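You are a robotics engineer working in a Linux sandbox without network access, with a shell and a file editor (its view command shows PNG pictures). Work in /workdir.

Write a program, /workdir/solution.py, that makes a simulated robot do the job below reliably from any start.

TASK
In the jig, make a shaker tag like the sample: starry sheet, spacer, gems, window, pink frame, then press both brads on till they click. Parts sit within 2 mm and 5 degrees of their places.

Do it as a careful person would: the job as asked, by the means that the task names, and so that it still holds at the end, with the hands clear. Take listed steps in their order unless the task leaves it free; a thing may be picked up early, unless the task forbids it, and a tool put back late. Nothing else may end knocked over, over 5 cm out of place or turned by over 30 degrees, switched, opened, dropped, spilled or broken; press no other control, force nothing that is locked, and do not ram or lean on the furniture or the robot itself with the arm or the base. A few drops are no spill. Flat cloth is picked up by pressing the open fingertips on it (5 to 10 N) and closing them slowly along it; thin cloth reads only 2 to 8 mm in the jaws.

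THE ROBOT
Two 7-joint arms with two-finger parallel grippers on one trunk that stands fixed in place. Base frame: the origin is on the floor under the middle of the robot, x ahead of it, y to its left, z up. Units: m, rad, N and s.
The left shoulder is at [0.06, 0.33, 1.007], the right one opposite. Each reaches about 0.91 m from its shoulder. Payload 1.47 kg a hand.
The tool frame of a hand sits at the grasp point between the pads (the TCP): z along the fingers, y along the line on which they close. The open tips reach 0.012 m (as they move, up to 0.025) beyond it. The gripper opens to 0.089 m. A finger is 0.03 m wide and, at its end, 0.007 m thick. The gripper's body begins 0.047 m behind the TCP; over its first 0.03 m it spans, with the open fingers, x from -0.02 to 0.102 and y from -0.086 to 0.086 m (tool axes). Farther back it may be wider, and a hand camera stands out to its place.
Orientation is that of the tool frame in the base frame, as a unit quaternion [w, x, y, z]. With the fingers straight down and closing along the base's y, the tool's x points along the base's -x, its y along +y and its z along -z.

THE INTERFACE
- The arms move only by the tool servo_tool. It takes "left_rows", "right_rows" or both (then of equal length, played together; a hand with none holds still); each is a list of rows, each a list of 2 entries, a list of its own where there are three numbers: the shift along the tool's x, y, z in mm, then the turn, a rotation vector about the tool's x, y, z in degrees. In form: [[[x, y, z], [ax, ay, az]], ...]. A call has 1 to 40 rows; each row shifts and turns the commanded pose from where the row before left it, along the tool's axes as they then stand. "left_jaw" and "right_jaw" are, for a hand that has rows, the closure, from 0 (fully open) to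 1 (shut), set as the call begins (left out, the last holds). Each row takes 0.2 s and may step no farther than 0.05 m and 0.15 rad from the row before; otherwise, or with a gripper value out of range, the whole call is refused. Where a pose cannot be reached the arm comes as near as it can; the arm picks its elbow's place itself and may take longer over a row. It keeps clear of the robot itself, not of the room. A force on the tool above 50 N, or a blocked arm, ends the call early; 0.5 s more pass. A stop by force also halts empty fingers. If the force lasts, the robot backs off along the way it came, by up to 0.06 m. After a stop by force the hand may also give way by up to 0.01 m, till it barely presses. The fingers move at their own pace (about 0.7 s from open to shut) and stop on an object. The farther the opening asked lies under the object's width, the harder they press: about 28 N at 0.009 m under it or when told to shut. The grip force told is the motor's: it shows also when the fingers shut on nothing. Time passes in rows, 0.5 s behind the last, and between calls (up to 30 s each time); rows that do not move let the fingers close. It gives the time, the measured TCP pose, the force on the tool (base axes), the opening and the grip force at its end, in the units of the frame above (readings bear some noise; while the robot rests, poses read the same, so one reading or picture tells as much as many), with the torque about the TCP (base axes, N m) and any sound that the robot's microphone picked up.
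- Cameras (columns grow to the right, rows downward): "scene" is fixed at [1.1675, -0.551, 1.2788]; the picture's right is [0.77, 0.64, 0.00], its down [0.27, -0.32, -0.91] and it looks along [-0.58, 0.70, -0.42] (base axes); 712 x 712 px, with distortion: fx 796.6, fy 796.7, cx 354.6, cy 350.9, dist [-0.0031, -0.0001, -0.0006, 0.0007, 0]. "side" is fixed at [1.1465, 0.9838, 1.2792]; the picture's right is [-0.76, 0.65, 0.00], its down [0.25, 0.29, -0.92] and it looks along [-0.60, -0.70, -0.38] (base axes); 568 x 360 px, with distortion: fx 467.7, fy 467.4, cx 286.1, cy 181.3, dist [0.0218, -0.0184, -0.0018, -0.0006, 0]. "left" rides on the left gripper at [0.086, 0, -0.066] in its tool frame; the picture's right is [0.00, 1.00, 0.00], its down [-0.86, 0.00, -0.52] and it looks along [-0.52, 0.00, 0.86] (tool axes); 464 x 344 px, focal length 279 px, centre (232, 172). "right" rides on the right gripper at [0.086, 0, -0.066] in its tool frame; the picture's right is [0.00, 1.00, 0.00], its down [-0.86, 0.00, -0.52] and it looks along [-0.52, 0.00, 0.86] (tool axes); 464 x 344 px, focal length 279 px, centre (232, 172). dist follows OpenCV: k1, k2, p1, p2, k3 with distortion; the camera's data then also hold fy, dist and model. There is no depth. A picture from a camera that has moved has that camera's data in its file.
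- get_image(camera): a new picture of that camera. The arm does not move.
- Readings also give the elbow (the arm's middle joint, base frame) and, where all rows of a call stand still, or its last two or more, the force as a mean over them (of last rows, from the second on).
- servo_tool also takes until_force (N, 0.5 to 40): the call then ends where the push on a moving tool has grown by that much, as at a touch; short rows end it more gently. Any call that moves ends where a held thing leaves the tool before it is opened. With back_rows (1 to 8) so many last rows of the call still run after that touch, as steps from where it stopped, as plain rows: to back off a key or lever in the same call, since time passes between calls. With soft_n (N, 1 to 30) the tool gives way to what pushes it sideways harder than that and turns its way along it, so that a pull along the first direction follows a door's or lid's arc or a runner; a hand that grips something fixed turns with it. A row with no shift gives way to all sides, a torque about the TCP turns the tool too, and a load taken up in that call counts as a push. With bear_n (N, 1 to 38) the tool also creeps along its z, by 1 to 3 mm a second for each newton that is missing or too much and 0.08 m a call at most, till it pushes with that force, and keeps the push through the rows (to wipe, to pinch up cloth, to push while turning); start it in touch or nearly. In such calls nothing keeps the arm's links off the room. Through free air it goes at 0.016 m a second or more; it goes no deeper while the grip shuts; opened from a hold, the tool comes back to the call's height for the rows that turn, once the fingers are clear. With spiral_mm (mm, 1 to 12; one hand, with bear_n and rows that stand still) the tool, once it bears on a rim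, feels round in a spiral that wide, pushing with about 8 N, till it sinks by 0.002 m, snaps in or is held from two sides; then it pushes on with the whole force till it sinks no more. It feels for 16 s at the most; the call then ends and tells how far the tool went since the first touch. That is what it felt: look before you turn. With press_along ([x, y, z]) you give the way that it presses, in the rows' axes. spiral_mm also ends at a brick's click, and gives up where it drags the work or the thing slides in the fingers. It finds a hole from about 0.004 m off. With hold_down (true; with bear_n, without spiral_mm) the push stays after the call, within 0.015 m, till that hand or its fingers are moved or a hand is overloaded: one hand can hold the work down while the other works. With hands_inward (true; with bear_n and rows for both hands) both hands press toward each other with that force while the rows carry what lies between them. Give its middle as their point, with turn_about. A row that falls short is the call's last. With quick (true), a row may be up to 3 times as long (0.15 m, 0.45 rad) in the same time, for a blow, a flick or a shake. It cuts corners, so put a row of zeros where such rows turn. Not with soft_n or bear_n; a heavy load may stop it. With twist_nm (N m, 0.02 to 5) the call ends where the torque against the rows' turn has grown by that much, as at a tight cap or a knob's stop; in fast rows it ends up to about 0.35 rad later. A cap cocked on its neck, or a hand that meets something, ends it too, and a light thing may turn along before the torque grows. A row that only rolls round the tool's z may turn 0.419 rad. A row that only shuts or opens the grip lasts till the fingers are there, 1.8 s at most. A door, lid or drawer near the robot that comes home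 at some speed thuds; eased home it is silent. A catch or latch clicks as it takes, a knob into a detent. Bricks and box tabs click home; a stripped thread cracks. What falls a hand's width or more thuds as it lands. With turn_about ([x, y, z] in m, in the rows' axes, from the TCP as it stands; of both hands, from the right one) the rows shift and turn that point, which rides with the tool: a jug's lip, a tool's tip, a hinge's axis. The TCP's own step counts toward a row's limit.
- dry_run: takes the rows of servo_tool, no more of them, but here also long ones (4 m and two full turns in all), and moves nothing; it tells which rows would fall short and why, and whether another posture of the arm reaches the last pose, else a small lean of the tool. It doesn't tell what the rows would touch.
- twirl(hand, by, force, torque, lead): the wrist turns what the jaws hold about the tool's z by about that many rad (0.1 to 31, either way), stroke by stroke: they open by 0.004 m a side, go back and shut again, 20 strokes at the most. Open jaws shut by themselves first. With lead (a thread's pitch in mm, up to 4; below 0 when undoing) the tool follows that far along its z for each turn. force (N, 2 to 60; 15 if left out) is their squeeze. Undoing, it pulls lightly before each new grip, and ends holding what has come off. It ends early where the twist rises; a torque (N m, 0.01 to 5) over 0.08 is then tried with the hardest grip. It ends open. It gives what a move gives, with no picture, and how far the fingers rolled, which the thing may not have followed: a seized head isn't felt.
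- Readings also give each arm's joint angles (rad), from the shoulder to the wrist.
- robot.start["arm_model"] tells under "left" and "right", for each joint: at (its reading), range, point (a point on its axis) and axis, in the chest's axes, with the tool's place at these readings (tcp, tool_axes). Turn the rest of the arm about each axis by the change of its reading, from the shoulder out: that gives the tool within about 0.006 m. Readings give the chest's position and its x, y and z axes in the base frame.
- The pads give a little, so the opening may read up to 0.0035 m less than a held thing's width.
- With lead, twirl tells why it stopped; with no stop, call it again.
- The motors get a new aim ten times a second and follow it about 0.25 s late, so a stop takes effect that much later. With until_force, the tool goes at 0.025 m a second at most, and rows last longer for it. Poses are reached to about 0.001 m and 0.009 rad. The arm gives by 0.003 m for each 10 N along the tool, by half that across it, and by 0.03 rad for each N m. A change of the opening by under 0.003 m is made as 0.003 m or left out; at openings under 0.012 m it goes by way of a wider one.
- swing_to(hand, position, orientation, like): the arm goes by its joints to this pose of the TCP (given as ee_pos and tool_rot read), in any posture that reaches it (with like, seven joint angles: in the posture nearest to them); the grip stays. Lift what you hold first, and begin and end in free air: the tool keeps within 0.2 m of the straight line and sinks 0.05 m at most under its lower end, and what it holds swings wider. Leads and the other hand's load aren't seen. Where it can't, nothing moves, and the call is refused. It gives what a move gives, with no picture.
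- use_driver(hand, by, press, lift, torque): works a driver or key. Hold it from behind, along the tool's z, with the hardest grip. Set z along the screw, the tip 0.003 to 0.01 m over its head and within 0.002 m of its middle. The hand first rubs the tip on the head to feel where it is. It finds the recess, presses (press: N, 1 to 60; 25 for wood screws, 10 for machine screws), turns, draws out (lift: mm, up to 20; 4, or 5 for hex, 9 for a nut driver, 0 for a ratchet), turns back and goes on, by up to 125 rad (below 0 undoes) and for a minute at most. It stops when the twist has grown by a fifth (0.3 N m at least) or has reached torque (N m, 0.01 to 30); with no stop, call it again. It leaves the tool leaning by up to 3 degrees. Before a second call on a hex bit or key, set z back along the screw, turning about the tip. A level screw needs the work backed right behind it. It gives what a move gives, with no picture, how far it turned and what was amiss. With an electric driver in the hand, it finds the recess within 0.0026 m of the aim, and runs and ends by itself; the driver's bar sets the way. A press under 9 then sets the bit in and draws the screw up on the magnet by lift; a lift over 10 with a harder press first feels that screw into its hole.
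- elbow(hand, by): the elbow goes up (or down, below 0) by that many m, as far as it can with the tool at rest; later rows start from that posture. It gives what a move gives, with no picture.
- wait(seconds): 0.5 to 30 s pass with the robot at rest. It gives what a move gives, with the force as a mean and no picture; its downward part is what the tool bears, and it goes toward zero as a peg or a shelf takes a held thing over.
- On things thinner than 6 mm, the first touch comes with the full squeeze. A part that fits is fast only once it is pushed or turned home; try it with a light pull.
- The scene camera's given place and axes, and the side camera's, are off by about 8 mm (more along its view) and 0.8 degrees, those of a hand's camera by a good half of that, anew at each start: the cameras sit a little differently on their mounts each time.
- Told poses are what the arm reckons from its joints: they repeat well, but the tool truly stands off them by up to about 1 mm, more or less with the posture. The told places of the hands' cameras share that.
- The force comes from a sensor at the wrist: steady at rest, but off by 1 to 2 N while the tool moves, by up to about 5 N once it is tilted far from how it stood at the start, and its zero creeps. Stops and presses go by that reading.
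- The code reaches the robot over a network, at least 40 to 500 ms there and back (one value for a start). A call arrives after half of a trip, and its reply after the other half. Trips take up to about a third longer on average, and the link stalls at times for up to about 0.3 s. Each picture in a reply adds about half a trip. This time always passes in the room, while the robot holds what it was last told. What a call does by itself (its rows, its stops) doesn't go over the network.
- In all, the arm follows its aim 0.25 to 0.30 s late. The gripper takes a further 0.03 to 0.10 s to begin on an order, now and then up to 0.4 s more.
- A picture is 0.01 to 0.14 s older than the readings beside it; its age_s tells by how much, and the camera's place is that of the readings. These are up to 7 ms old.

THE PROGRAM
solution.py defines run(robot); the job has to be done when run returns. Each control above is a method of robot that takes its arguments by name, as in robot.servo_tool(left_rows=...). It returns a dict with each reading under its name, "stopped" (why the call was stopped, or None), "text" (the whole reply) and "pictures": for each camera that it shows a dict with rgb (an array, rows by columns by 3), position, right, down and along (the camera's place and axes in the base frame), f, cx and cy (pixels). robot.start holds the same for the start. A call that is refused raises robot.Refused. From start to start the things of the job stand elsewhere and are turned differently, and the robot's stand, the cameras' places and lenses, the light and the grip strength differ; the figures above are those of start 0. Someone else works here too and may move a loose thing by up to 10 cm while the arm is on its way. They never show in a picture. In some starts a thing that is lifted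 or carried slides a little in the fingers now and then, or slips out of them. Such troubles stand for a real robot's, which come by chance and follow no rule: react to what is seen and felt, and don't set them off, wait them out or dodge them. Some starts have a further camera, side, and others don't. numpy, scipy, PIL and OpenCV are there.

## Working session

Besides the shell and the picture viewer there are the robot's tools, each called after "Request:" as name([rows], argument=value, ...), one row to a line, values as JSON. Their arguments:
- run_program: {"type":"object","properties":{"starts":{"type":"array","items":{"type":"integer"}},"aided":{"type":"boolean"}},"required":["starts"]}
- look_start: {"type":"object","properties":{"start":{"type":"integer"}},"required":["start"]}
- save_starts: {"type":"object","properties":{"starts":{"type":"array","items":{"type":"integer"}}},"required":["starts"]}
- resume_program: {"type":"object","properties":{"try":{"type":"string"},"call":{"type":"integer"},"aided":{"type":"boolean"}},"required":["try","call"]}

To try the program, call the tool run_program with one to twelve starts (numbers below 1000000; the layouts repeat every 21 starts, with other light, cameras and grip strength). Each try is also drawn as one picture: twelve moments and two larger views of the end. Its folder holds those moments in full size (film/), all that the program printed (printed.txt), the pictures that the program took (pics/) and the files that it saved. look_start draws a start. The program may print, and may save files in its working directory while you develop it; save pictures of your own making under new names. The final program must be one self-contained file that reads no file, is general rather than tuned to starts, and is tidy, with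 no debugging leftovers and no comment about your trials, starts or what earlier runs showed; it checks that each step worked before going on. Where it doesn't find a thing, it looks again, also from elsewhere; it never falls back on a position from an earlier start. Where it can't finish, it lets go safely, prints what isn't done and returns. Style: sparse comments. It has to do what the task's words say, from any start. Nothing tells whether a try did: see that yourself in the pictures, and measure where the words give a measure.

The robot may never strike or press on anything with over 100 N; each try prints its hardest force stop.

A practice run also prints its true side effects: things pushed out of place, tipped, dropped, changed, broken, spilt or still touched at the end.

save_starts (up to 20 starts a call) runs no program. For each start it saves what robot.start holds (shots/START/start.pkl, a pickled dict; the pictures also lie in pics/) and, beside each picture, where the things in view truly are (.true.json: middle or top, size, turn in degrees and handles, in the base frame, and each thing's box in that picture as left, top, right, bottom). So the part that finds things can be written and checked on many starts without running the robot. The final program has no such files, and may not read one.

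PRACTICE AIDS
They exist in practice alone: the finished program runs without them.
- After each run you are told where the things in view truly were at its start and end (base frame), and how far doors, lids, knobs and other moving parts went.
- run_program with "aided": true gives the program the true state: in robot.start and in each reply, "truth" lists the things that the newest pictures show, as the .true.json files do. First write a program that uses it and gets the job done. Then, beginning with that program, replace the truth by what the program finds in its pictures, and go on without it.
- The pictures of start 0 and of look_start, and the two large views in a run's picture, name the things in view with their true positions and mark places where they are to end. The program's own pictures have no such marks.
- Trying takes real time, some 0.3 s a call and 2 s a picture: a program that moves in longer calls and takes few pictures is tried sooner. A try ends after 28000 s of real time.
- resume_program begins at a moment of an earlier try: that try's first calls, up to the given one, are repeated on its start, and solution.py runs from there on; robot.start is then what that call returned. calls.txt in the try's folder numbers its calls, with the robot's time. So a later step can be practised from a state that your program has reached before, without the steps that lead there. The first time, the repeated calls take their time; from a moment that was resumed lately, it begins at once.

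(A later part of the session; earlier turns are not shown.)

Request:
run_program(starts=[1])

```text
start 1: the program ran to its end; ended at 183 s after 97 calls; force stops 0; side effects: none; picture: runs/007_start1/film.png
truly, at the start (base frame, m): starry sheet middle [0.61, -0.192, 0.773], turned -86.0 degrees; thick spacer middle [0.641, 0.343, 0.778], turned -90.0 degrees; clear window middle [0.605, -0.102, 0.773], turned -86.0 degrees; front frame middle [0.641, 0.253, 0.773], turned -90.0 degrees; red gem middle [0.585, 0.18, 0.768], turned -90.0 degrees; gold gem middle [0.695, 0.179, 0.768], turned -90.0 degrees; green gem middle [0.64, 0.18, 0.768], turned -90.0 degrees; brass brad middle [0.585, -0.266, 0.769], turned -86.0 degrees; brass brad middle [0.645, -0.262, 0.769], turned -86.0 degrees; brad tray middle [0.609, -0.177, 0.765], turned -86.0 degrees; tag back middle [0.651, 0.07, 0.78], turned -90.0 degrees; tag jig middle [0.645, 0.07, 0.764], turned -90.0 degrees; gem tray middle [0.641, 0.268, 0.765], turned -90.0 degrees
truly, at the end (base frame, m): starry sheet middle [0.61, -0.192, 0.773], turned -86.0 degrees; thick spacer middle [0.641, 0.343, 0.778], turned -90.0 degrees; clear window middle [0.605, -0.102, 0.773], turned -86.0 degrees; front frame middle [0.641, 0.253, 0.773], turned -90.0 degrees; red gem middle [0.585, 0.18, 0.768], turned -90.0 degrees; gold gem middle [0.695, 0.179, 0.768], turned -90.0 degrees; green gem middle [0.668, 0.169, 0.768], turned -93.0 degrees; brass brad middle [0.585, -0.266, 0.769], turned -86.0 degrees; brass brad middle [0.645, -0.262, 0.769], turned -86.0 degrees; brad tray middle [0.609, -0.177, 0.765], turned -86.0 degrees; tag back middle [0.651, 0.07, 0.78], turned -90.0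 degrees; tag jig middle [0.645, 0.07, 0.764], turned -90.0 degrees; sample tag middle [0.858, 0.017, 0.825], turned -63.0 degrees; press cover plate middle [0.953, -0.339, 0.801], turned to 0.0 degrees (shut 0.0, open 108.0); press bed middle [0.955, -0.338, 0.794], slid to 0.0 (shut 0.0, open 0.25); gem tray middle [0.641, 0.268, 0.765], turned -90.0 degrees
truly, parts that move: cover of the winter card turns from 0 (shut) to 170 (open) degrees: -0 at the start, -0 to -0 on the way, -0 at the end; press cover plate turns from 0 (shut) to 108 (open) degrees: 0 at the start, 0 to 0 on the way, 0 at the end; press bed slides from 0 (shut) to 250 (open) mm: 0 at the start, 0 to 0 on the way, 0 at the end
```

```bash
cd /workdir; cat $(ls -d runs/* | tail -1)/log.txt | cut -c1-230
```

```text
swing l [ 600.  450. 1000.] err [-0.2  0.2 -0.1] [-0.2  0.1  0.3] F [ 0.3 -0.4  0.1] o 0.0887 0.0  t 3.1
   q [-0.206, -0.047, -0.035, 2.197, 0.253, 0.496, -0.429]
swing r [ 600. -200.  950.] err [-0.1 -0.6 -0.2] [ 0.1 -0.  -0.2] F [ 0.  -0.1 -0.3] o 0.0887 0.1  t 7.5
   q [0.297, 0.035, -0.051, 2.255, -0.347, 0.361, 0.545]
move r [620.   0. 860.] err [-0.7  1.2  0.4] [-0.2 -0.   0.3] F [-0.1  0.1  0. ] o 0.0887 0.1  t 9.9
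   q [0.604, 0.494, -0.038, 1.848, -0.653, 0.431, 1.115]
wait r [620.   0. 860.] err [-1.   0.8  0.1] [-0.1  0.1  0.3] F [-0.1  0.1 -0.2] o 0.0887 0.1  t 11.3
wait r [620.   0. 860.] err [-1.   0.8  0. ] [-0.1  0.1  0.3] F [-0.1 -0.1 -0.1] o 0.0887 0.0  t 12.7
wait r [620.   0. 860.] err [-1.   0.8  0. ] [-0.1  0.1  0.3] F [ 0.   0.  -0.2] o 0.0887 0.1  t 14.1
zero r [620.   0. 860.] err [-1.   0.8  0. ] [-0.1  0.1  0.3] F [-0.1  0.  -0.2] o 0.0887 0.0  t 15.1
zero r [620.   0. 860.] err [-1.   0.8  0. ] [-0.1  0.1  0.3] F [-0.1  0.1 -0.1] o 0.0887 0.1  t 16.2
zero r [620.   0. 860.] err [-1.   0.8  0. ] [-0.1  0.1  0.3] F [-0.1  0.  -0.2] o 0.0887 0.1  t 17.2
move r [620.   0. 860.] err [-0.1  0.2 -0.1] [-0.1  0.1 -0.1] F [-0.1  0.  -0.2] o 0.0887 0.0  t 18.3
move r [620.   0. 860.] err [ 0.8 -0.3  0.1] [-0.1  0.1 -0.1] F [-0.2  0.1 -0.2] o 0.0887 0.0  t 19.3
move r [620.   0. 860.] err [ 0.  -0.2  0.2] [ 0.4 -0.3  0.5] F [-0.1 -0.1  0. ] o 0.0887 0.0  t 20.4
move r [620.   0. 860.] err [-0.3  0.2 -0.2] [-0.1  0.1 -0.1] F [0.1 0.3 0. ] o 0.0887 0.1  t 21.4
y.3 r [620.   0. 860.] err [-0.1  0.1  0. ] [-0.1 -0.  -0.1] F [0.  0.3 0. ] o 0.0887 0.1  t 22.5
y.3 r [620.   0. 860.] err [-0.1  0.1  0. ] [-0.1  0.1 -0.1] F [ 0.   0.2 -0.1] o 0.0887 0.0  t 23.5
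y.3 r [620.   0. 860.] err [-0.7 -0.7  0.3] [-0.1 -0.  -0.1] F [-0.1  0.2  0.1] o 0.0887 0.1  t 24.7
y.3 r [620.   0. 860.] err [ 0.2 -1.2 -0.1] [-0.1  0.1 -0.1] F [0.  0.3 0.1] o 0.0887 0.0  t 25.8
y.3 r [620.   0. 860.] err [ 0.1 -1.1  0. ] [-0.1  0.1 -0.1] F [ 0.   0.3 -0.1] o 0.0887 0.1  t 26.9
y.3 r [620.   0. 860.] err [ 0.1 -1.1  0. ] [-0.1  0.1 -0.1] F [-0.1  0.3 -0.1] o 0.0887 0.2  t 27.9
y-.3 r [620.   0. 860.] err [ 0.1 -1.1  0. ] [-0.1 -0.  -0.1] F [0.2 0.3 0. ] o 0.0887 0.1  t 28.9
y-.3 r [620.   0. 860.] err [ 0.1 -1.1  0. ] [-0.1  0.1 -0.1] F [ 0.   0.2 -0.1] o 0.0887 0.0  t 30.0
y-.3 r [620.   0. 860.] err [ 0.1 -1.1  0. ] [-0.1 -0.  -0.1] F [-0.1  0.3  0. ] o 0.0887 0.1  t 31.1
y-.3 r [620.   0. 860.] err [ 0.1 -1.1  0. ] [-0.1  0.1 -0.1] F [0.  0.2 0. ] o 0.0887 0.1  t 32.1
y-.3 r [620.   0. 860.] err [-0.3  0.5  0. ] [-0.1  0.1 -0.1] F [ 0.1  0.2 -0.1] o 0.0887 0.0  t 33.2
y-.3 r [620.   0. 860.] err [-0.2  0.4  0.1] [-0.1  0.1 -0.1] F [ 0.   0.2 -0.1] o 0.0887 0.1  t 34.3
y10 r [620.   0. 860.] err [-0.6 -9.7 -0.5] [-0.1  0.1 -0.1] F [ 0.   0.1 -0.2] o 0.0887 0.0  t 35.5
y10 r [620.   0. 860.] err [ -0.2 -19.3  -0.6] [-0.1 -0.  -0.1] F [ 0.  -0.1 -0.2] o 0.0887 0.0  t 36.8
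y10 r [620.   0. 860.] err [ -0.3 -29.7  -0.2] [-0.1 -0.  -0.1] F [-0.1 -0.1 -0.3] o 0.0887 0.1  t 38.1
y-10 r [620.   0. 860.] err [ -0.2 -19.5  -0.4] [-0.1  0.1 -0.1] F [-0.1  0.2 -0.5] o 0.0887 0.0  t 39.4
y-10 r [620.   0. 860.] err [-0.5 -9.8 -0.4] [-0.1  0.1 -0.1] F [ 0.   0.  -0.1] o 0.0887 0.1  t 40.6
y-10 r [620.   0. 860.] err [-0.5  0.1 -0.3] [-0.1  0.1 -0.1] F [-0.2 -0.2  0. ] o 0.0887 0.1  t 41.9
move r [ 640. -360.  860.] err [0.1 0.7 0.7] [-0.1 -0.  -0. ] F [-0.1  0.  -0.2] o 0.0 17.2  t 46.2
move r [ 640. -360.  800.] err [-0.6  0.2 -0.2] [-0.1 -0.  -0. ] F [ 0.1 -0.1  0. ] o 0.0 16.7  t 48.4
pitch 30
move r [ 640. -360.  770.] err [ 0.1 -0.4 17. ] [-0.1 -0.  -0. ] F [-0.2 -0.2  0. ] o 0.0 16.7 stopped in row 15 (right hand): the force on the tool changed by as much as was asked; the commanded pose now lies on the row's line, a
wait r [ 640. -360.  759.] err [ 0.1 -0.4 28. ] [-0.1 -0.  -0. ] F [-0.2 -0.2  0. ] o 0.0 16.9  t 53.5
move r [ 640. -360.  860.] err [-0.7 -0.3 -0.4] [ 0.3 -0.  -0.1] F [-0.3  0.2 -0.3] o 0.056 0.1  t 55.0
move r [ 640. -360.  800.] err [0.2 0.2 0.5] [ 0.1 -0.3  0. ] F [-0.2  0.1 -0.1] o 0.056 0.0  t 56.4
pitch 30
move r [ 640. -360.  770.] err [-0.1 -0.5 14.8] [-0.2 -0.  -0.1] F [-0.3 -0.3  0.6] o 0.056 0.1 stopped in row 20 (right hand): the force on the tool changed by as much as was asked; the commanded pose now lies on the row's line, 
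wait r [ 640. -360.  759.] err [ 0.2 -0.5 25.8] [-0.2 -0.  -0.1] F [0.  0.  0.1] o 0.056 0.0  t 62.7
move r [ 640. -360.  860.] err [0.2 0.  0.6] [ 0.1 -0.1  0.2] F [ 0.  -0.1 -0.1] o 0.056 0.0  t 64.3
move r [ 640. -360.  800.] err [-0.3  0.3 -0.1] [ 0.1  0.1 -0.2] F [0.  0.  0.7] o 0.056 0.1  t 65.8
pitch 15
move r [ 640. -360.  770.] err [ 0.1  0.5 13.2] [ 0.   0.2 -0.3] F [-0.1 -0.2  0.4] o 0.056 0.1 stopped in row 18 (right hand): the force on the tool changed by as much as was asked; the commanded pose now lies on the row's line, 
wait r [ 640. -360.  759.] err [ 0.1  0.5 24.2] [ 0.1  0.2 -0.2] F [-0.2 -0.4  0.4] o 0.056 0.5  t 71.5
move r [ 640. -360.  860.] err [ 0.1 -0.1  0.1] [0.  0.  0.2] F [0.  0.2 0.1] o 0.056 0.1  t 73.0
move r [ 640. -360.  800.] err [0.2 0.4 0.2] [0.  0.1 0.2] F [-0.1  0.   0.3] o 0.056 0.1  t 74.4
pitch 0
move r [ 640. -360.  770.] err [ 0.2 -0.1 10.1] [ 0.   0.1 -0.3] F [-0.2 -0.3  0.6] o 0.056 0.5 stopped in row 23 (right hand): the force on the tool changed by as much as was asked; the commanded pose now lies on the row's line, 
wait r [ 640. -360.  759.] err [ 0.2 -0.1 21.1] [ 0.  -0.  -0.3] F [-0.1 -0.3  0.3] o 0.056 0.0  t 81.3
move r [ 640. -360.  860.] err [-0.1 -0.1  0.4] [ 0.  -0.1  0.2] F [-0.1  0.1 -0.2] o 0.0 19.6  t 82.7
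move r [ 640. -360.  800.] err [0.4 0.  0.1] [ 0.  -0.  -0.3] F [0.1 0.1 0.3] o 0.0 19.7  t 84.2
pitch 0
move r [ 640. -360.  770.] err [ 0.  -0.1 12.4] [0.  0.1 0.2] F [-0.2 -0.1  0.4] o 0.0 19.5 stopped in row 20 (right hand): the force on the tool changed by as much as was asked; the commanded pose now lies on the row's line, as f
wait r [ 640. -360.  759.] err [ 0.  -0.1 23.4] [0.  0.1 0.2] F [0.  0.  0.2] o 0.0 19.2  t 90.6
move r [ 640. -360.  860.] err [-0.2  0.1  0.7] [-0.3  0.2 -0.1] F [-0.2  0.  -0.3] o 0.0 19.3  t 93.0
move r [ 640. -360.  800.] err [ 0.7  0.3 -0.1] [ 0.2 -0.  -0.2] F [-0.1 -0.1 -0.1] o 0.0 19.4  t 94.4
pitch 45
move r [ 640. -360.  770.] err [ 0.6  0.1 16.2] [ 0.2 -0.  -0.2] F [-0.5 -0.2  0.5] o 0.0 20.1 stopped in row 17 (right hand): the force on the tool changed by as much as was asked; the commanded pose now lies on the row's line, a
wait r [ 640. -360.  759.] err [ 0.8  0.2 27.2] [ 0.2 -0.  -0.2] F [-0.3 -0.2  0. ] o 0.0 19.8  t 100.1
move r [ 640. -360.  860.] err [-0.8  0.4  0.6] [-0.3 -0.3  0.5] F [-0.2 -0.3 -0.1] o 0.0884 0.0  t 101.7
move r [ 550. -400.  980.] err [ 1.1 -0.5 -1.2] [ 0.2  0.1 -0.4] F [ 0.  -0.1  0. ] o 0.0884 0.1  t 104.6
   q [-0.672, -0.236, 0.515, 2.423, 0.445, 0.44, -0.487]
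move l [602.5 253.  844.8] err [-0.1 -0.1 -0.4] [-0.1  0.1 -0.3] F [ 0.2 -0.1  0.1] o 0.0887 0.1  t 107.6
move l [634.2 291.6 835. ] err [-0.5 -0.1  0.3] [ 0.1 -0.1  0.4] F [ 0.   0.1 -0.1] o 0.0887 0.0  t 111.8
move l [622.4 253.  835. ] err [0.4 0.5 0.6] [ 0.1 -0.  -0.3] F [ 0.3 -0.1  0.1] o 0.0887 0.0  t 116.2
move l [607.  212.5 835. ] err [ 0.1 -0.6  0.1] [-0.1 -0.1  0. ] F [ 0.2 -0.5  0.1] o 0.0887 0.0  t 120.0
move l [602.5 343.  844.8] err [-0.2 -0.5 -0.7] [-0.  -0.   0.1] F [ 0.6 -0.1 -0.3] o 0.0887 0.0  t 123.5
move l [634.2 381.6 835. ] err [-0.2  0.8 -0.4] [-0.3 -0.   0.1] F [ 0.2 -0.1 -0.2] o 0.0887 0.1  t 127.6
move l [622.4 343.  835. ] err [0.8 0.2 0.1] [ 0.4  0.1 -0.2] F [ 0.2 -0.2  0.1] o 0.0887 0.0  t 132.0
move l [607.  302.5 835. ] err [ 0.2 -0.5  0.5] [-0.2 -0.1 -0.1] F [ 0.6 -0.6 -0.1] o 0.0887 0.1  t 135.7
move l [606.5  70.  844.8] err [0.1 0.1 0. ] [-0.  -0.1  0.1] F [ 0.6  0.  -0.2] o 0.0887 0.0  t 139.2
move l [638.2 108.6 835. ] err [ 0.  -0.2  0.6] [ 0.1 -0.1  0.4] F [0.4 0.  0. ] o 0.0887 0.1  t 143.4
move l [626.4  70.  835. ] err [-0.7  0.2  0.4] [-0.3  0.1 -0.2] F [-0.1 -0.1  0. ] o 0.0887 0.1  t 147.8
move l [611.   29.5 835. ] err [ 0.5 -0.1 -0.2] [0.1 0.3 0.1] F [ 0.  -0.3  0.1] o 0.0887 0.1  t 151.5
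move l [ 571.5 -102.   844.8] err [-0.4 -0.2 -0.8] [-0.1 -0.3  0.1] F [ 0.8  0.3 -0.1] o 0.0887 0.1  t 154.9
move l [603.2 -63.4 835. ] err [0.4 0.6 0. ] [ 0.2  0.1 -0.3] F [ 0.7  0.  -0.4] o 0.0887 0.0  t 159.1
move l [ 591.4 -102.   835. ] err [ 0.1 -1.2  0. ] [-0.  -0.   0.2] F [0.  0.1 0. ] o 0.0887 0.1  t 163.5
move l [569.5 -68.  835. ] err [ 0.1  0.9 -0.1] [ 0.1  0.3 -0.1] F [ 0.8 -0.2  0. ] o 0.0887 0.1  t 167.1
move l [ 571.5 -192.   844.8] err [-0.3 -0.5  0.2] [ 0.  -0.1 -0.1] F [ 0.3 -0.1  0. ] o 0.0887 0.0  t 170.2
move l [ 603.2 -153.4  835. ] err [-0.3  0.1 -0.2] [-0.4 -0.1  0.1] F [ 0.4 -0.2  0.1] o 0.0887 0.0  t 174.4
move l [ 591.4 -192.   835. ] err [ 1.1  3.3 -0.4] [-0.9 -1.3 -4.9] F [0.6 0.  0. ] o 0.0887 0.1  t 178.4 left hand out of reach, approached as far as the arm can: row 13 (row 13: the arm is stretched; short by 0.003 m and 0.087 r
move l [ 569.5 -158.   835. ] err [-0.2 -1.   0.7] [ 0.1  0.  -0.2] F [ 0.6 -0.2 -0.3] o 0.0887 0.0  t 181.9
```

```bash
cd /workdir; python3 -c "
import cv2,numpy as np,pickle
ims=[]
for n in range(16):
    p=pickle.load(open(f'runs/007_start1/l{n}.pkl','rb'))
    im=p['rgb'][:,:,::-1].copy(); cv2.putText(im,str(n),(5,25),0,1,(0,255,255),2); ims.append(im)
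cv2.imwrite('view/a.png',np.vstack([np.hstack(ims[r*4:r*4+4]) for r in range(4)]))
"; grep -m1 'stopped in row' runs/007_start1/log.txt | cut -c100-600
```

```text
ped in row 15 (right hand): the force on the tool changed by as much as was asked; the commanded pose now lies on the row's line, as far along as the tool got t 52.2 stopped in row 15 (right hand): the force on the tool changed by as much as was asked; the commanded pose now lies on the row's line, as far along as the tool got
```

View /workdir/view/a.png

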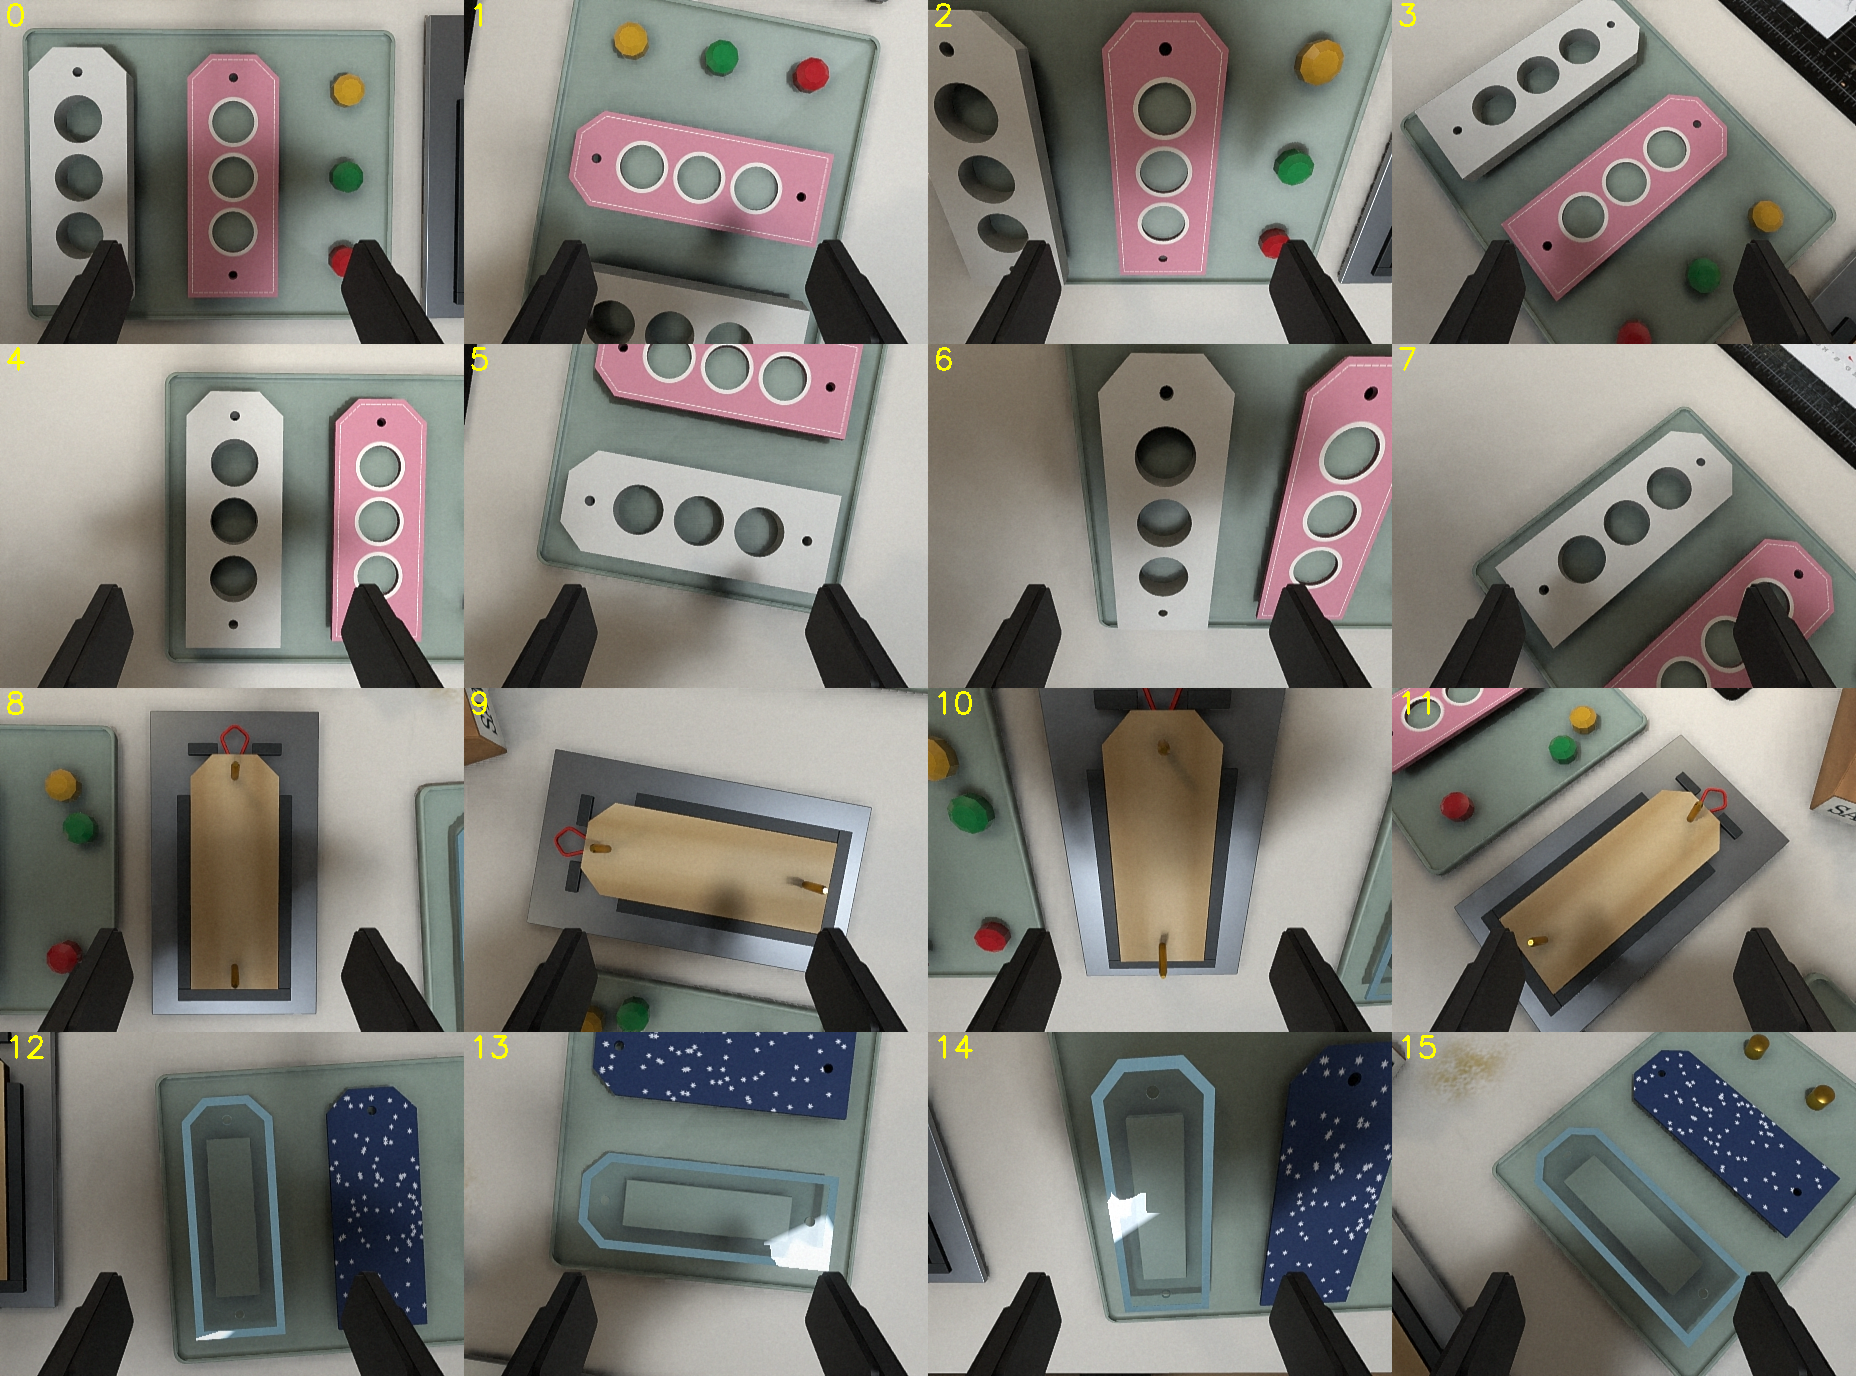

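```bash
cd /workdir; python3 -c "
import pickle,numpy as np,json
from scipy.spatial.transform import Rotation as Rot
np.set_printoptions(precision=4,suppress=True,linewidth=200)
for i in range(0,40,4):
    s=pickle.load(open(f'shots/{i}/start.pkl','rb'))
    o=[]
    for h in ['left','right']:
        p=s['pictures'][h]; w,x,y,z=s[h+'_tool_rot']; R=Rot.from_quat([x,y,z,w]).as_matrix()
        o+= [R.T@(p['position']-s[h+'_ee_pos']),R.T@p['along'],p['f'],p['cx'],p['rgb'].shape[:2]]
    print(i,*o, list(s['pictures']))
M=[]
for n in range(20):
    p=pickle.load(open(f'runs/007_start1/l{n}.pkl','rb'))
    M.append(np.r_[p['R'].T@(p['position']-p['p']),p['R'].T@p['along'],p['R'].T@p['right']])
print(np.mean(M,0),np.std(M,0))
import cv2
def crop(n,x,y,w=50,h=50,k=8):
    p=pickle.load(open(f'runs/007_start1/l{n}.pkl','rb')); return cv2.resize(p['rgb'][y-h//2:y+h//2,x-w//2:x+w//2,::-1],None,fx=k,fy=k,interpolation=cv2.INTER_NEAREST)
cv2.imwrite('view/a.png',np.vstack([np.hstack([crop(9,348,198),crop(9,135,160),crop(10,235,268),crop(10,235,60)]),np.hstack([crop(2,237,48),crop(6,238,48),crop(15,428,64),crop(2,390,62,50,50)])]))
"; grep -l 'sample tag' shots/*/pics/*.true.json | head -3
```

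```text
0 [ 0.0853 -0.0004 -0.0666] [-0.5166  0.0003  0.8562] 279.3 232.0 (344, 464) [ 0.0858 -0.0013 -0.0664] [-0.5168 -0.0004  0.8561] 279.3 232.0 (344, 464) ['scene', 'right', 'left', 'side']
4 [ 0.0864  0.002  -0.0667] [-0.5167  0.0005  0.8562] 279.3 232.0 (344, 464) [ 0.0851  0.0009 -0.0667] [-0.5164 -0.0005  0.8563] 279.3 232.0 (344, 464) ['scene', 'right', 'left', 'side']
8 [ 0.085  -0.0002 -0.0664] [-0.5173  0.0005  0.8559] 279.3 232.0 (344, 464) [ 0.0861 -0.0009 -0.0665] [-0.5167  0.0007  0.8561] 279.3 232.0 (344, 464) ['scene', 'right', 'left', 'side']
12 [ 0.088  -0.0004 -0.0667] [-0.5171 -0.0006  0.8559] 279.3 232.0 (344, 464) [ 0.0877  0.001  -0.0666] [-0.5174 -0.0002  0.8557] 279.3 232.0 (344, 464) ['scene', 'right', 'left', 'side']
16 [ 0.0857  0.0009 -0.0666] [-0.517 -0.001  0.856] 279.3 232.0 (344, 464) [ 0.0851  0.0002 -0.0667] [-0.5179 -0.001   0.8555] 279.3 232.0 (344, 464) ['scene', 'right', 'left', 'side']
20 [ 0.0832 -0.0002 -0.0636] [-0.5168  0.0015  0.8561] 279.3 232.0 (344, 464) [ 0.0856 -0.0013 -0.0667] [-0.5179  0.0028  0.8555] 279.3 232.0 (344, 464) ['scene', 'right', 'left', 'side']
24 [ 0.087   0.0012 -0.0666] [-0.5164  0.0015  0.8564] 279.3 232.0 (344, 464) [ 0.0861  0.001  -0.0664] [-0.5156  0.0027  0.8569] 279.3 232.0 (344, 464) ['scene', 'right', 'left', 'side']
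28 [ 0.0869 -0.0009 -0.0664] [-0.5172  0.0011  0.8558] 279.3 232.0 (344, 464) [ 0.0873 -0.0006 -0.0669] [-0.517   0.0009  0.856 ] 279.3 232.0 (344, 464) ['scene', 'right', 'left', 'side']
32 [ 0.0879 -0.0005 -0.0667] [-0.5168 -0.0005  0.8561] 279.3 232.0 (344, 464) [ 0.0875  0.0006 -0.0667] [-0.5171 -0.0006  0.8559] 279.3 232.0 (344, 464) ['scene', 'right', 'left', 'side']
36 [ 0.0877 -0.0003 -0.0664] [-0.5172  0.0028  0.8559] 279.3 232.0 (344, 464) [ 0.0878  0.0007 -0.0668] [-0.5169  0.003   0.8561] 279.3 232.0 (344, 464) ['scene', 'right', 'left', 'side']
[ 0.0858  0.0004 -0.0668 -0.5176  0.0003  0.8556  0.      1.     -0.0003] [0.0005 0.0007 0.0003 0.0008 0.0009 0.0005 0.001  0.     0.0007]
```

View /workdir/view/a.png

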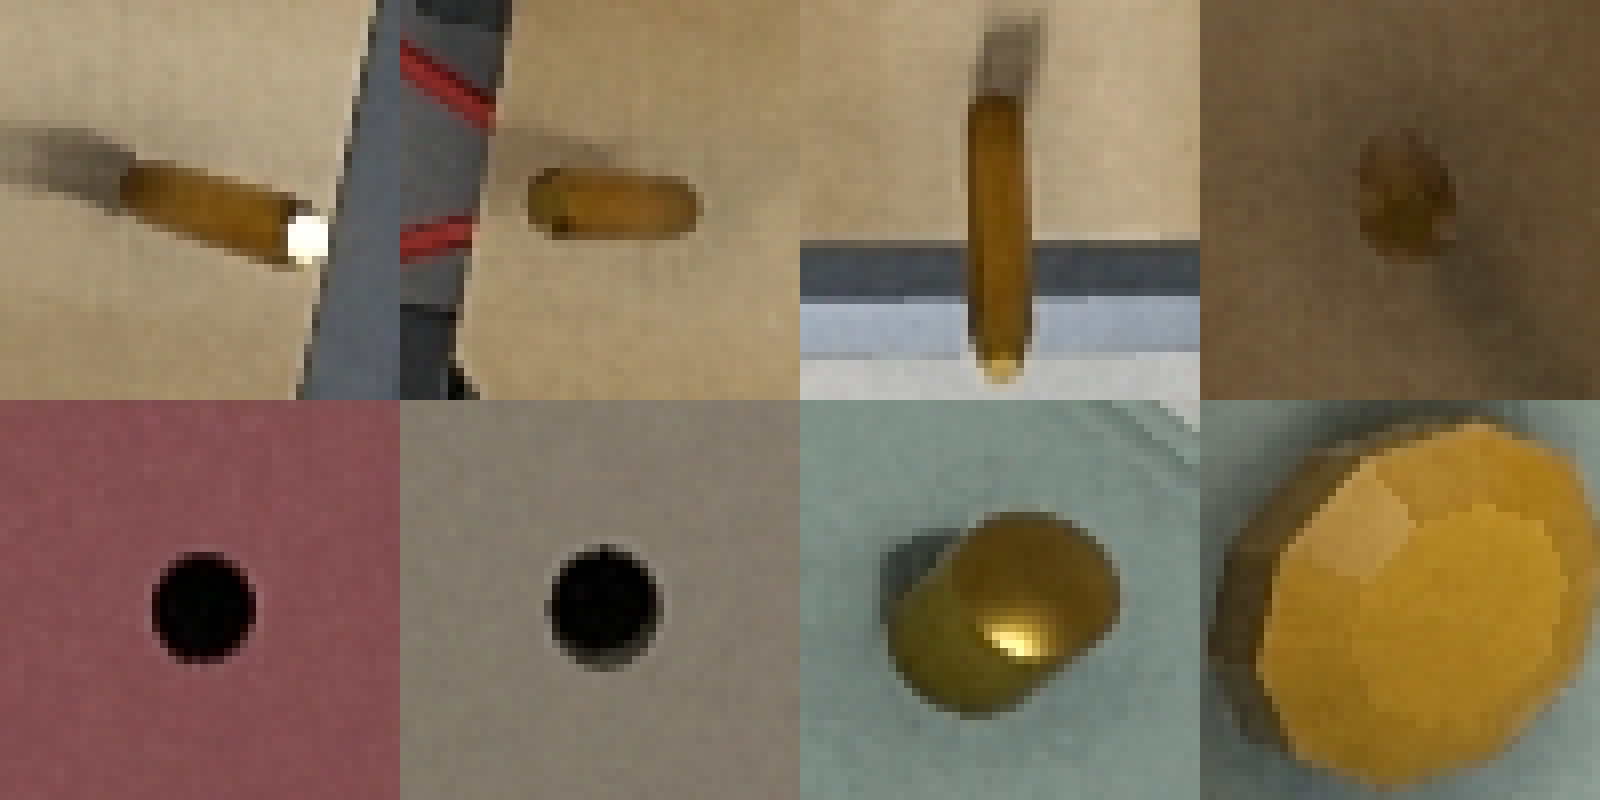

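```bash
cd /workdir; python3 -c "
import pickle,numpy as np,json
from scipy.spatial.transform import Rotation as Rot
np.set_printoptions(precision=2,suppress=True,linewidth=200)
m=np.array([0.086,0,-0.0666])
def show(n,p):
    C=np.array([p['right'],p['down'],p['along']]).T
    a=np.radians(31.14); M=np.array([[0,1,0],[-np.cos(a),0,-np.sin(a)],[-np.sin(a),0,np.cos(a)]]).T
    Rt=C@M.T
    d=p['position']-Rt@m-p['p']
    print(n,p['p']*1000,'base',d*1000,'tool',p['R'].T@d*1000,np.degrees(Rot.from_matrix(p['R'].T@Rt).as_rotvec()),p['age_s'])
for n in range(20): show(n,pickle.load(open(f'runs/007_start1/l{n}.pkl','rb')))
for n in ['l0','l1','l2','l3','r0','r1','r2','r3','r4','r5','r6']: show(n,pickle.load(open(f'runs/005_start1/{n}.pkl','rb')))
for n in ['r0','r1']: show(n,pickle.load(open(f'runs/006_start1/{n}.pkl','rb')))
"
```

```text
0 [602.4 252.9 844.4] base [-0.73 -0.58  0.18] tool [-0.54  0.59 -0.52] [-0.01  0.01  0.02] 0.021
1 [633.7 291.5 835.3] base [-1.07 -0.67  0.09] tool [0.45 1.17 0.15] [-0.03  0.02  0.01] 0.045
2 [622.8 253.5 835.6] base [-0.64 -0.31 -0.28] tool [-0.66  0.31  0.22] [-0.09  0.06 -0.03] 0.028
3 [607.1 211.9 835.1] base [-0.89  0.36  0.22] tool [-0.05 -0.91 -0.37] [ 0.03 -0.07 -0.  ] 0.029
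4 [602.3 342.5 844.1] base [-0.43 -0.16  0.44] tool [-0.15  0.16 -0.6 ] [ 0.   -0.05  0.04] 0.02
5 [634.  382.4 834.6] base [-0.77 -0.61  0.21] tool [0.5  0.86 0.06] [ 0.02  0.02 -0.07] 0.02
6 [623.2 343.2 835.1] base [-0.99 -0.32  0.09] tool [-0.98  0.33 -0.17] [-0.07 -0.1  -0.07] 0.047
7 [607.2 302.  835.5] base [-0.99  0.09  0.23] tool [-0.24 -0.81 -0.56] [ 0.06 -0.03 -0.04] 0.045
8 [606.6  70.1 844.8] base [-0.59 -0.15  0.29] tool [-0.36  0.15 -0.54] [-0.   -0.08 -0.01] 0.036
9 [638.2 108.4 835.6] base [-1.37 -0.51  0.15] tool [ 0.3   1.44 -0.01] [-0.05  0.   -0.03] 0.029
10 [625.7  70.2 835.4] base [-0.81 -0.22 -0.68] tool [-0.86  0.22  0.61] [-0.01 -0.04  0.05] 0.04
11 [611.5  29.4 834.8] base [-1.07  0.23  0.53] tool [ 0.01 -0.97 -0.73] [ 0.01 -0.07  0.08] 0.027
12 [ 571.1 -102.2  844. ] base [-0.24 -0.07  0.12] tool [-0.15  0.07 -0.22] [ 0.01 -0.13  0.02] 0.048
13 [603.6 -62.8 835. ] base [-1.04 -0.85  0.05] tool [0.6  1.17 0.29] [-0.04  0.06 -0.05] 0.022
14 [ 591.5 -103.2  835. ] base [-0.92 -0.25  0.22] tool [-0.9   0.25 -0.3 ] [-0.02 -0.08 -0.  ] 0.035
15 [569.6 -67.1 834.9] base [-0.82 -0.86  0.17] tool [ 0.07  1.19 -0.17] [-0.06  0.02 -0.08] 0.05
16 [ 571.2 -192.5  845. ] base [-0.57 -0.06  0.43] tool [-0.28  0.06 -0.66] [-0.09 -0.01  0.01] 0.031
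17 [ 602.9 -153.3  834.8] base [-0.62 -0.57  0.32] tool [ 0.55  0.71 -0.05] [-0.06 -0.08 -0.06] 0.041
18 [ 592.5 -188.7  834.6] base [-1.26 -1.11  0.05] tool [-1.15  1.22 -0.16] [ 0.04 -0.04  0.18] 0.042
19 [ 569.3 -159.   835.7] base [-0.64 -0.69  0.21] tool [ 0.12  0.94 -0.18] [-0.02  0.    0.01] 0.029
l0 [650.6 252.3 851.1] base [-1.67 -0.27 -0.36] tool [ 1.67 -0.27  0.36] [0.01 0.09 0.02] 0.039
l1 [649.2 338.8 817.6] base [-1.33 -0.32  0.22] tool [ 1.33 -0.33 -0.22] [ 0.05  0.   -0.04] 0.03
l2 [650.7 252.4 810.7] base [-1.54  0.69 -0.18] tool [1.54 0.69 0.18] [ 0.    0.01 -0.03] 0.026
l3 [620.5 180.3 800. ] base [-1.69  0.25 -0.13] tool [1.69 0.26 0.13] [ 0.02  0.08 -0.03] 0.021
r0 [ 600.2 -149.9  950.8] base [-1.59  0.64 -0.75] tool [1.59 0.64 0.75] [-0.02 -0.07 -0.05] 0.03
r1 [ 620.3 -190.6  849.9] base [-1.05  0.13 -0.49] tool [1.05 0.13 0.49] [0.02 0.09 0.11] 0.029
r2 [ 620.7 -100.6  820.3] base [-1.75  1.39 -1.15] tool [1.76 1.38 1.14] [-0.02  0.08 -0.16] 0.021
r3 [ 599.7 -263.1  798.4] base [-0.89  0.47 -0.1 ] tool [0.89 0.47 0.1 ] [ 0.08 -0.   -0.02] 0.022
r4 [646.6   1.6 852.4] base [-1.37  0.88  0.12] tool [ 1.36  0.88 -0.11] [ 0.05  0.05 -0.01] 0.022
r5 [646.4   3.1 850.9] base [-1.34  0.78 -0.25] tool [1.34 0.79 0.27] [ 0.01 -0.08  0.01] 0.043
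r6 [646.3   4.1 850.6] base [-1.45  0.9  -0.18] tool [1.45 0.91 0.2 ] [ 0.12 -0.07  0.  ] 0.029
r0 [652.1  68.2 849.2] base [-2.14  2.16  0.18] tool [-1.79 -2.16 -1.19] [ 0.   -0.01  0.02] 0.041
r1 [678.9  69.5 849.4] base [-0.02  0.6   0.37] tool [ 0.16 -0.6  -0.34] [-0.08  0.   -0.01] 0.022
```

```bash
cd /workdir; cat > dev/measure.py <<'EOF'
import numpy as np, cv2, pickle
from scipy.spatial.transform import Rotation as Rot
from scipy.optimize import least_squares
np.set_printoptions(precision=2, suppress=True, linewidth=200)
a = np.radians(31.15); M = np.array([[0,1,0],[-np.cos(a),0,-np.sin(a)],[-np.sin(a),0,np.cos(a)]]).T
V = []
for n in range(20):
    p = pickle.load(open(f'runs/007_start1/l{n}.pkl', 'rb'))
    C = np.array([p['right'], p['down'], p['along']]).T
    V.append(dict(img=cv2.GaussianBlur(p['rgb'].astype(np.float32), (0, 0), 0.7), R=C @ M.T, p=p['p'] * 1000, f=p['f'], pc=p['position']*1000))
import sys
if len(sys.argv) > 1:
    for v in V: v['p'] = v['pc'] - v['R'] @ [86.5, 0, -66.6]
objs = dict(frame=(641, 253, 0, 775), spacer=(641, 343, 0, 784), back=(645, 70, 0, 768), starry=(610, -192, 4, 773.5), window=(605, -102, 4, 773.5))
names = list(objs)
seen = dict(frame=[0,1,2,3,4], spacer=[4,5,6,7,0], back=[8,9,10,11], starry=[16,17,18,19,12], window=[12,13,14,15])
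def model(name, g):
    L, W, c, hx, hr, wx, wr = g
    poly = np.array([(-L,-W),(L-c,-W),(L,-W+c),(L,W-c),(L-c,W),(-L,W)])
    P, N = [], []
    for i, n in enumerate([30, 5, 7, 5, 30, 14]):
        A, B = poly[i], poly[(i+1) % 6]; d = (B-A)/np.linalg.norm(B-A)
        for t in np.linspace(0.1, 0.9, n): P.append(A+(B-A)*t); N.append([d[1], -d[0]])
    circ = {'frame': [(hx,hr,10),(-hx,hr,10)], 'spacer': [(hx,hr,10),(-hx,hr,10),(0,wr,20),(wx,wr,20),(-wx,wr,20)], 'starry': [(hx,hr,10),(-hx,hr,10)]}.get(name, [])
    for x, r, n in circ:
        for t in np.arange(n)*2*np.pi/n: P.append([x+r*np.cos(t), r*np.sin(t)]); N.append([-np.cos(t), -np.sin(t)])
    return np.c_[P, np.zeros(len(P))], np.c_[N, np.zeros(len(P))]
def proj(v, cal, P):
    R = v['R'] @ M @ Rot.from_rotvec(np.radians(cal[3:])).as_matrix(); t = v['p'] + v['R'] @ (np.array([86.5, 0, -66.6]) + cal[:3])
    Q = (P - t) @ R
    return Q[:, :2]/Q[:, 2:]*v['f'] + [231.5, 171.5]
def world(o, P): return Rot.from_euler('z', o[2], degrees=True).apply(P) + [o[0], o[1], o[3]]
x = np.r_[np.zeros(6), np.ravel(list(objs.values())), 75, 28, 14, 61, 2.75, 34.5, 14]
x0 = x.copy()
def pts(x, k, vi):
    P, N = model(names[k], x[-7:]); o = x[6+4*k:10+4*k]
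    return proj(V[vi], x[:6], world(o, P)), proj(V[vi], x[:6], world(o, P+0.1*N))
for it, rng in enumerate([9, 8, 6, 4, 3, 2, 2, 1.5, 1.5]):
    obs = []
    for k, nm in enumerate(names):
        for vi in seen[nm]:
            u, u2 = pts(x, k, vi); n = u2-u; n /= np.linalg.norm(n, axis=1)[:, None]
            s = np.arange(-rng-0.5, rng+0.51, 0.25); G = (u[:, None]+n[:, None]*s[None, :, None]).astype(np.float32)
            pr = cv2.remap(V[vi]['img'], G[..., 0], G[..., 1], cv2.INTER_CUBIC)
            g = np.linalg.norm(pr[:, 4:]-pr[:, :-4], axis=2); s = s[2:-2]
            j = np.clip(g.argmax(1), 1, len(s)-2); r = np.arange(len(u))
            d = s[j]+0.125*(g[r, j-1]-g[r, j+1])/np.minimum(g[r, j-1]-2*g[r, j]+g[r, j+1], -1e-3)
            fing = (u[:, 1] > 232) & (abs(u[:, 0]-232) > 90)
            ok = (g[r, j] > 5) & (g.argmax(1) == j) & (u.min(1) > 4) & (u[:, 0] < 459) & (u[:, 1] < 339) & ~fing
            obs.append((k, vi, ok, u+n*d[:, None], n))
    def res(x):
        return np.concatenate([((pts(x, k, vi)[0]-m)*n).sum(1)[ok] for k, vi, ok, m, n in obs] + [(x-x0)[-7:]*(100 if it < 5 else 0.01), (x-x0)[6:-7]*(3 if it < 2 else 0.01)])
    x = least_squares(res, x, loss='cauchy', f_scale=max(0.3, rng/5), max_nfev=8).x
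    print(it, 'med', np.median(abs(res(x))).round(2), x[:6], x[-7:])
for k, nm in enumerate(names): print(nm, x[6+4*k:10+4*k])
for k, vi, ok, m, n in obs:
    def r1(d):
        y = x.copy(); y[6+4*k:10+4*k] += d
        return ((pts(y, k, vi)[0]-m)*n).sum(1)[ok]
    s = least_squares(r1, np.zeros(4), loss='cauchy', f_scale=0.3)
    print(names[k], vi, ok.sum(), s.x, np.median(abs(s.fun)).round(2))
pickle.dump((x, V), open('dev/meas.pkl', 'wb'))
EOF
python3 dev/measure.py; python3 dev/measure.py cam | tail -29
```

```text
0 med 0.67 [ 1.75 -1.5  -0.56  0.88 -0.03 -0.18] [74.99 28.09 14.   61.    2.64 34.49 13.51]
1 med 0.33 [ 4.68 -3.55  1.47 -0.29  0.56 -0.04] [74.99 28.   14.   61.    2.74 33.89 13.76]
2 med 0.29 [ 4.81 -3.43  1.49 -0.33  0.52 -0.04] [74.99 28.   14.   61.    2.75 33.91 13.77]
3 med 0.25 [ 4.78 -3.34  1.73 -0.37  0.49 -0.06] [74.86 28.   14.   61.    2.75 33.87 13.75]
4 med 0.22 [ 4.63 -3.31  1.93 -0.36  0.47 -0.05] [74.74 27.97 14.   60.77  2.75 33.82 13.74]
5 med 0.21 [ 4.57 -3.31  1.99 -0.35  0.47 -0.06] [74.69 27.94 14.01 60.72  2.73 33.8  13.72]
6 med 0.21 [ 4.55 -3.31  1.99 -0.35  0.47 -0.06] [74.68 27.94 14.01 60.73  2.73 33.8  13.72]
7 med 0.21 [ 4.56 -3.32  2.02 -0.36  0.48 -0.06] [74.67 27.93 14.02 60.72  2.73 33.79 13.72]
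8 med 0.21 [ 4.56 -3.33  2.01 -0.36  0.48 -0.06] [74.67 27.93 14.01 60.73  2.72 33.8  13.72]
frame [640.93 253.37  -0.28 774.1 ]
spacer [641.53 343.21  -0.25 783.33]
back [640.29  70.28   0.08 769.17]
starry [ 610.6  -191.04    3.83  772.41]
window [ 604.82 -101.22    3.81  773.  ]
frame 0 111 [ 0.21  0.41 -0.02  0.27] 0.11
frame 1 108 [-0.11 -0.06 -0.01  0.16] 0.08
frame 2 110 [-0.09  0.01 -0.01  0.29] 0.09
frame 3 103 [ 0.16 -0.31  0.02  0.04] 0.08
frame 4 71 [0.11 0.53 0.   0.62] 0.13
spacer 4 171 [-0.03  0.04  0.   -0.05] 0.07
spacer 5 167 [-0.16 -0.17 -0.05 -0.24] 0.09
spacer 6 170 [-0.02  0.09 -0.02 -0.16] 0.11
spacer 7 161 [ 0.14 -0.07 -0.04 -0.19] 0.09
spacer 0 120 [ 0.08  0.05 -0.09  0.12] 0.08
back 8 90 [ 0.1  -0.12 -0.05 -0.07] 0.1
back 9 88 [ 0.04  0.01  0.03 -0.03] 0.1
back 10 90 [-0.15  0.07  0.03  0.36] 0.1
back 11 81 [ 0.01  0.01 -0.02 -0.04] 0.08
starry 16 108 [-0.09 -0.24  0.01 -0.09] 0.13
starry 17 88 [-0.25 -0.04  0.08  0.05] 0.15
starry 18 103 [0.27 0.48 0.01 0.21] 0.13
starry 19 103 [ 0.33  0.05 -0.02  0.14] 0.11
starry 12 56 [0.04 0.33 0.07 0.44] 0.13
window 12 91 [-0.3  -0.09  0.04  0.12] 0.11
window 13 87 [ 0.04  0.29  0.01 -0.05] 0.14
window 14 91 [ 0.04 -0.24 -0.01 -0.12] 0.11
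window 15 82 [ 0.38  0.16 -0.04  0.06] 0.12
8 med 0.18 [ 5.3  -3.37  1.22 -0.42  0.51 -0.07] [74.87 27.99 14.05 60.86  2.73 33.88 13.77]
frame [639.98 253.04  -0.28 774.79]
spacer [640.47 342.88  -0.29 783.83]
back [639.13  70.07   0.1  769.59]
starry [ 609.56 -191.42    3.84  773.19]
window [ 603.76 -101.55    3.86  773.63]
frame 0 111 [ 0.01  0.1  -0.02  0.17] 0.09
frame 1 108 [-0.39 -0.03 -0.01 -0.03] 0.09
frame 2 109 [ 0.05 -0.01  0.01 -0.14] 0.1
frame 3 103 [-0.02 -0.04 -0.   -0.12] 0.08
frame 4 71 [0.15 0.47 0.05 0.91] 0.12
spacer 4 171 [0.2  0.15 0.04 0.33] 0.08
spacer 5 167 [ 0.01 -0.09 -0.01 -0.07] 0.1
spacer 6 170 [-0.07  0.04  0.03  0.06] 0.11
spacer 7 162 [-0.05 -0.05 -0.02 -0.19] 0.1
spacer 0 120 [ 0.01 -0.01 -0.08  0.09] 0.08
back 8 90 [ 0.23 -0.14 -0.06  0.18] 0.08
back 9 88 [-0.34  0.07  0.02  0.15] 0.1
back 10 90 [ 0.02  0.    0.03 -0.2 ] 0.11
back 11 81 [-0.19  0.01 -0.04  0.34] 0.1
starry 16 107 [-0.06  0.02 -0.01 -0.07] 0.12
starry 17 86 [ 0.01  0.15  0.05 -0.  ] 0.14
starry 18 109 [-0.11 -0.27 -0.    0.12] 0.12
starry 19 103 [ 0.3   0.02  0.   -0.18] 0.09
starry 12 56 [0.47 0.22 0.11 0.04] 0.13
window 12 91 [ 0.08  0.1  -0.01  0.01] 0.11
window 13 85 [-0.1   0.15 -0.01 -0.22] 0.13
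window 14 90 [ 0.01 -0.21 -0.04  0.09] 0.11
window 15 82 [ 0.13 -0.05 -0.01 -0.22] 0.11
```

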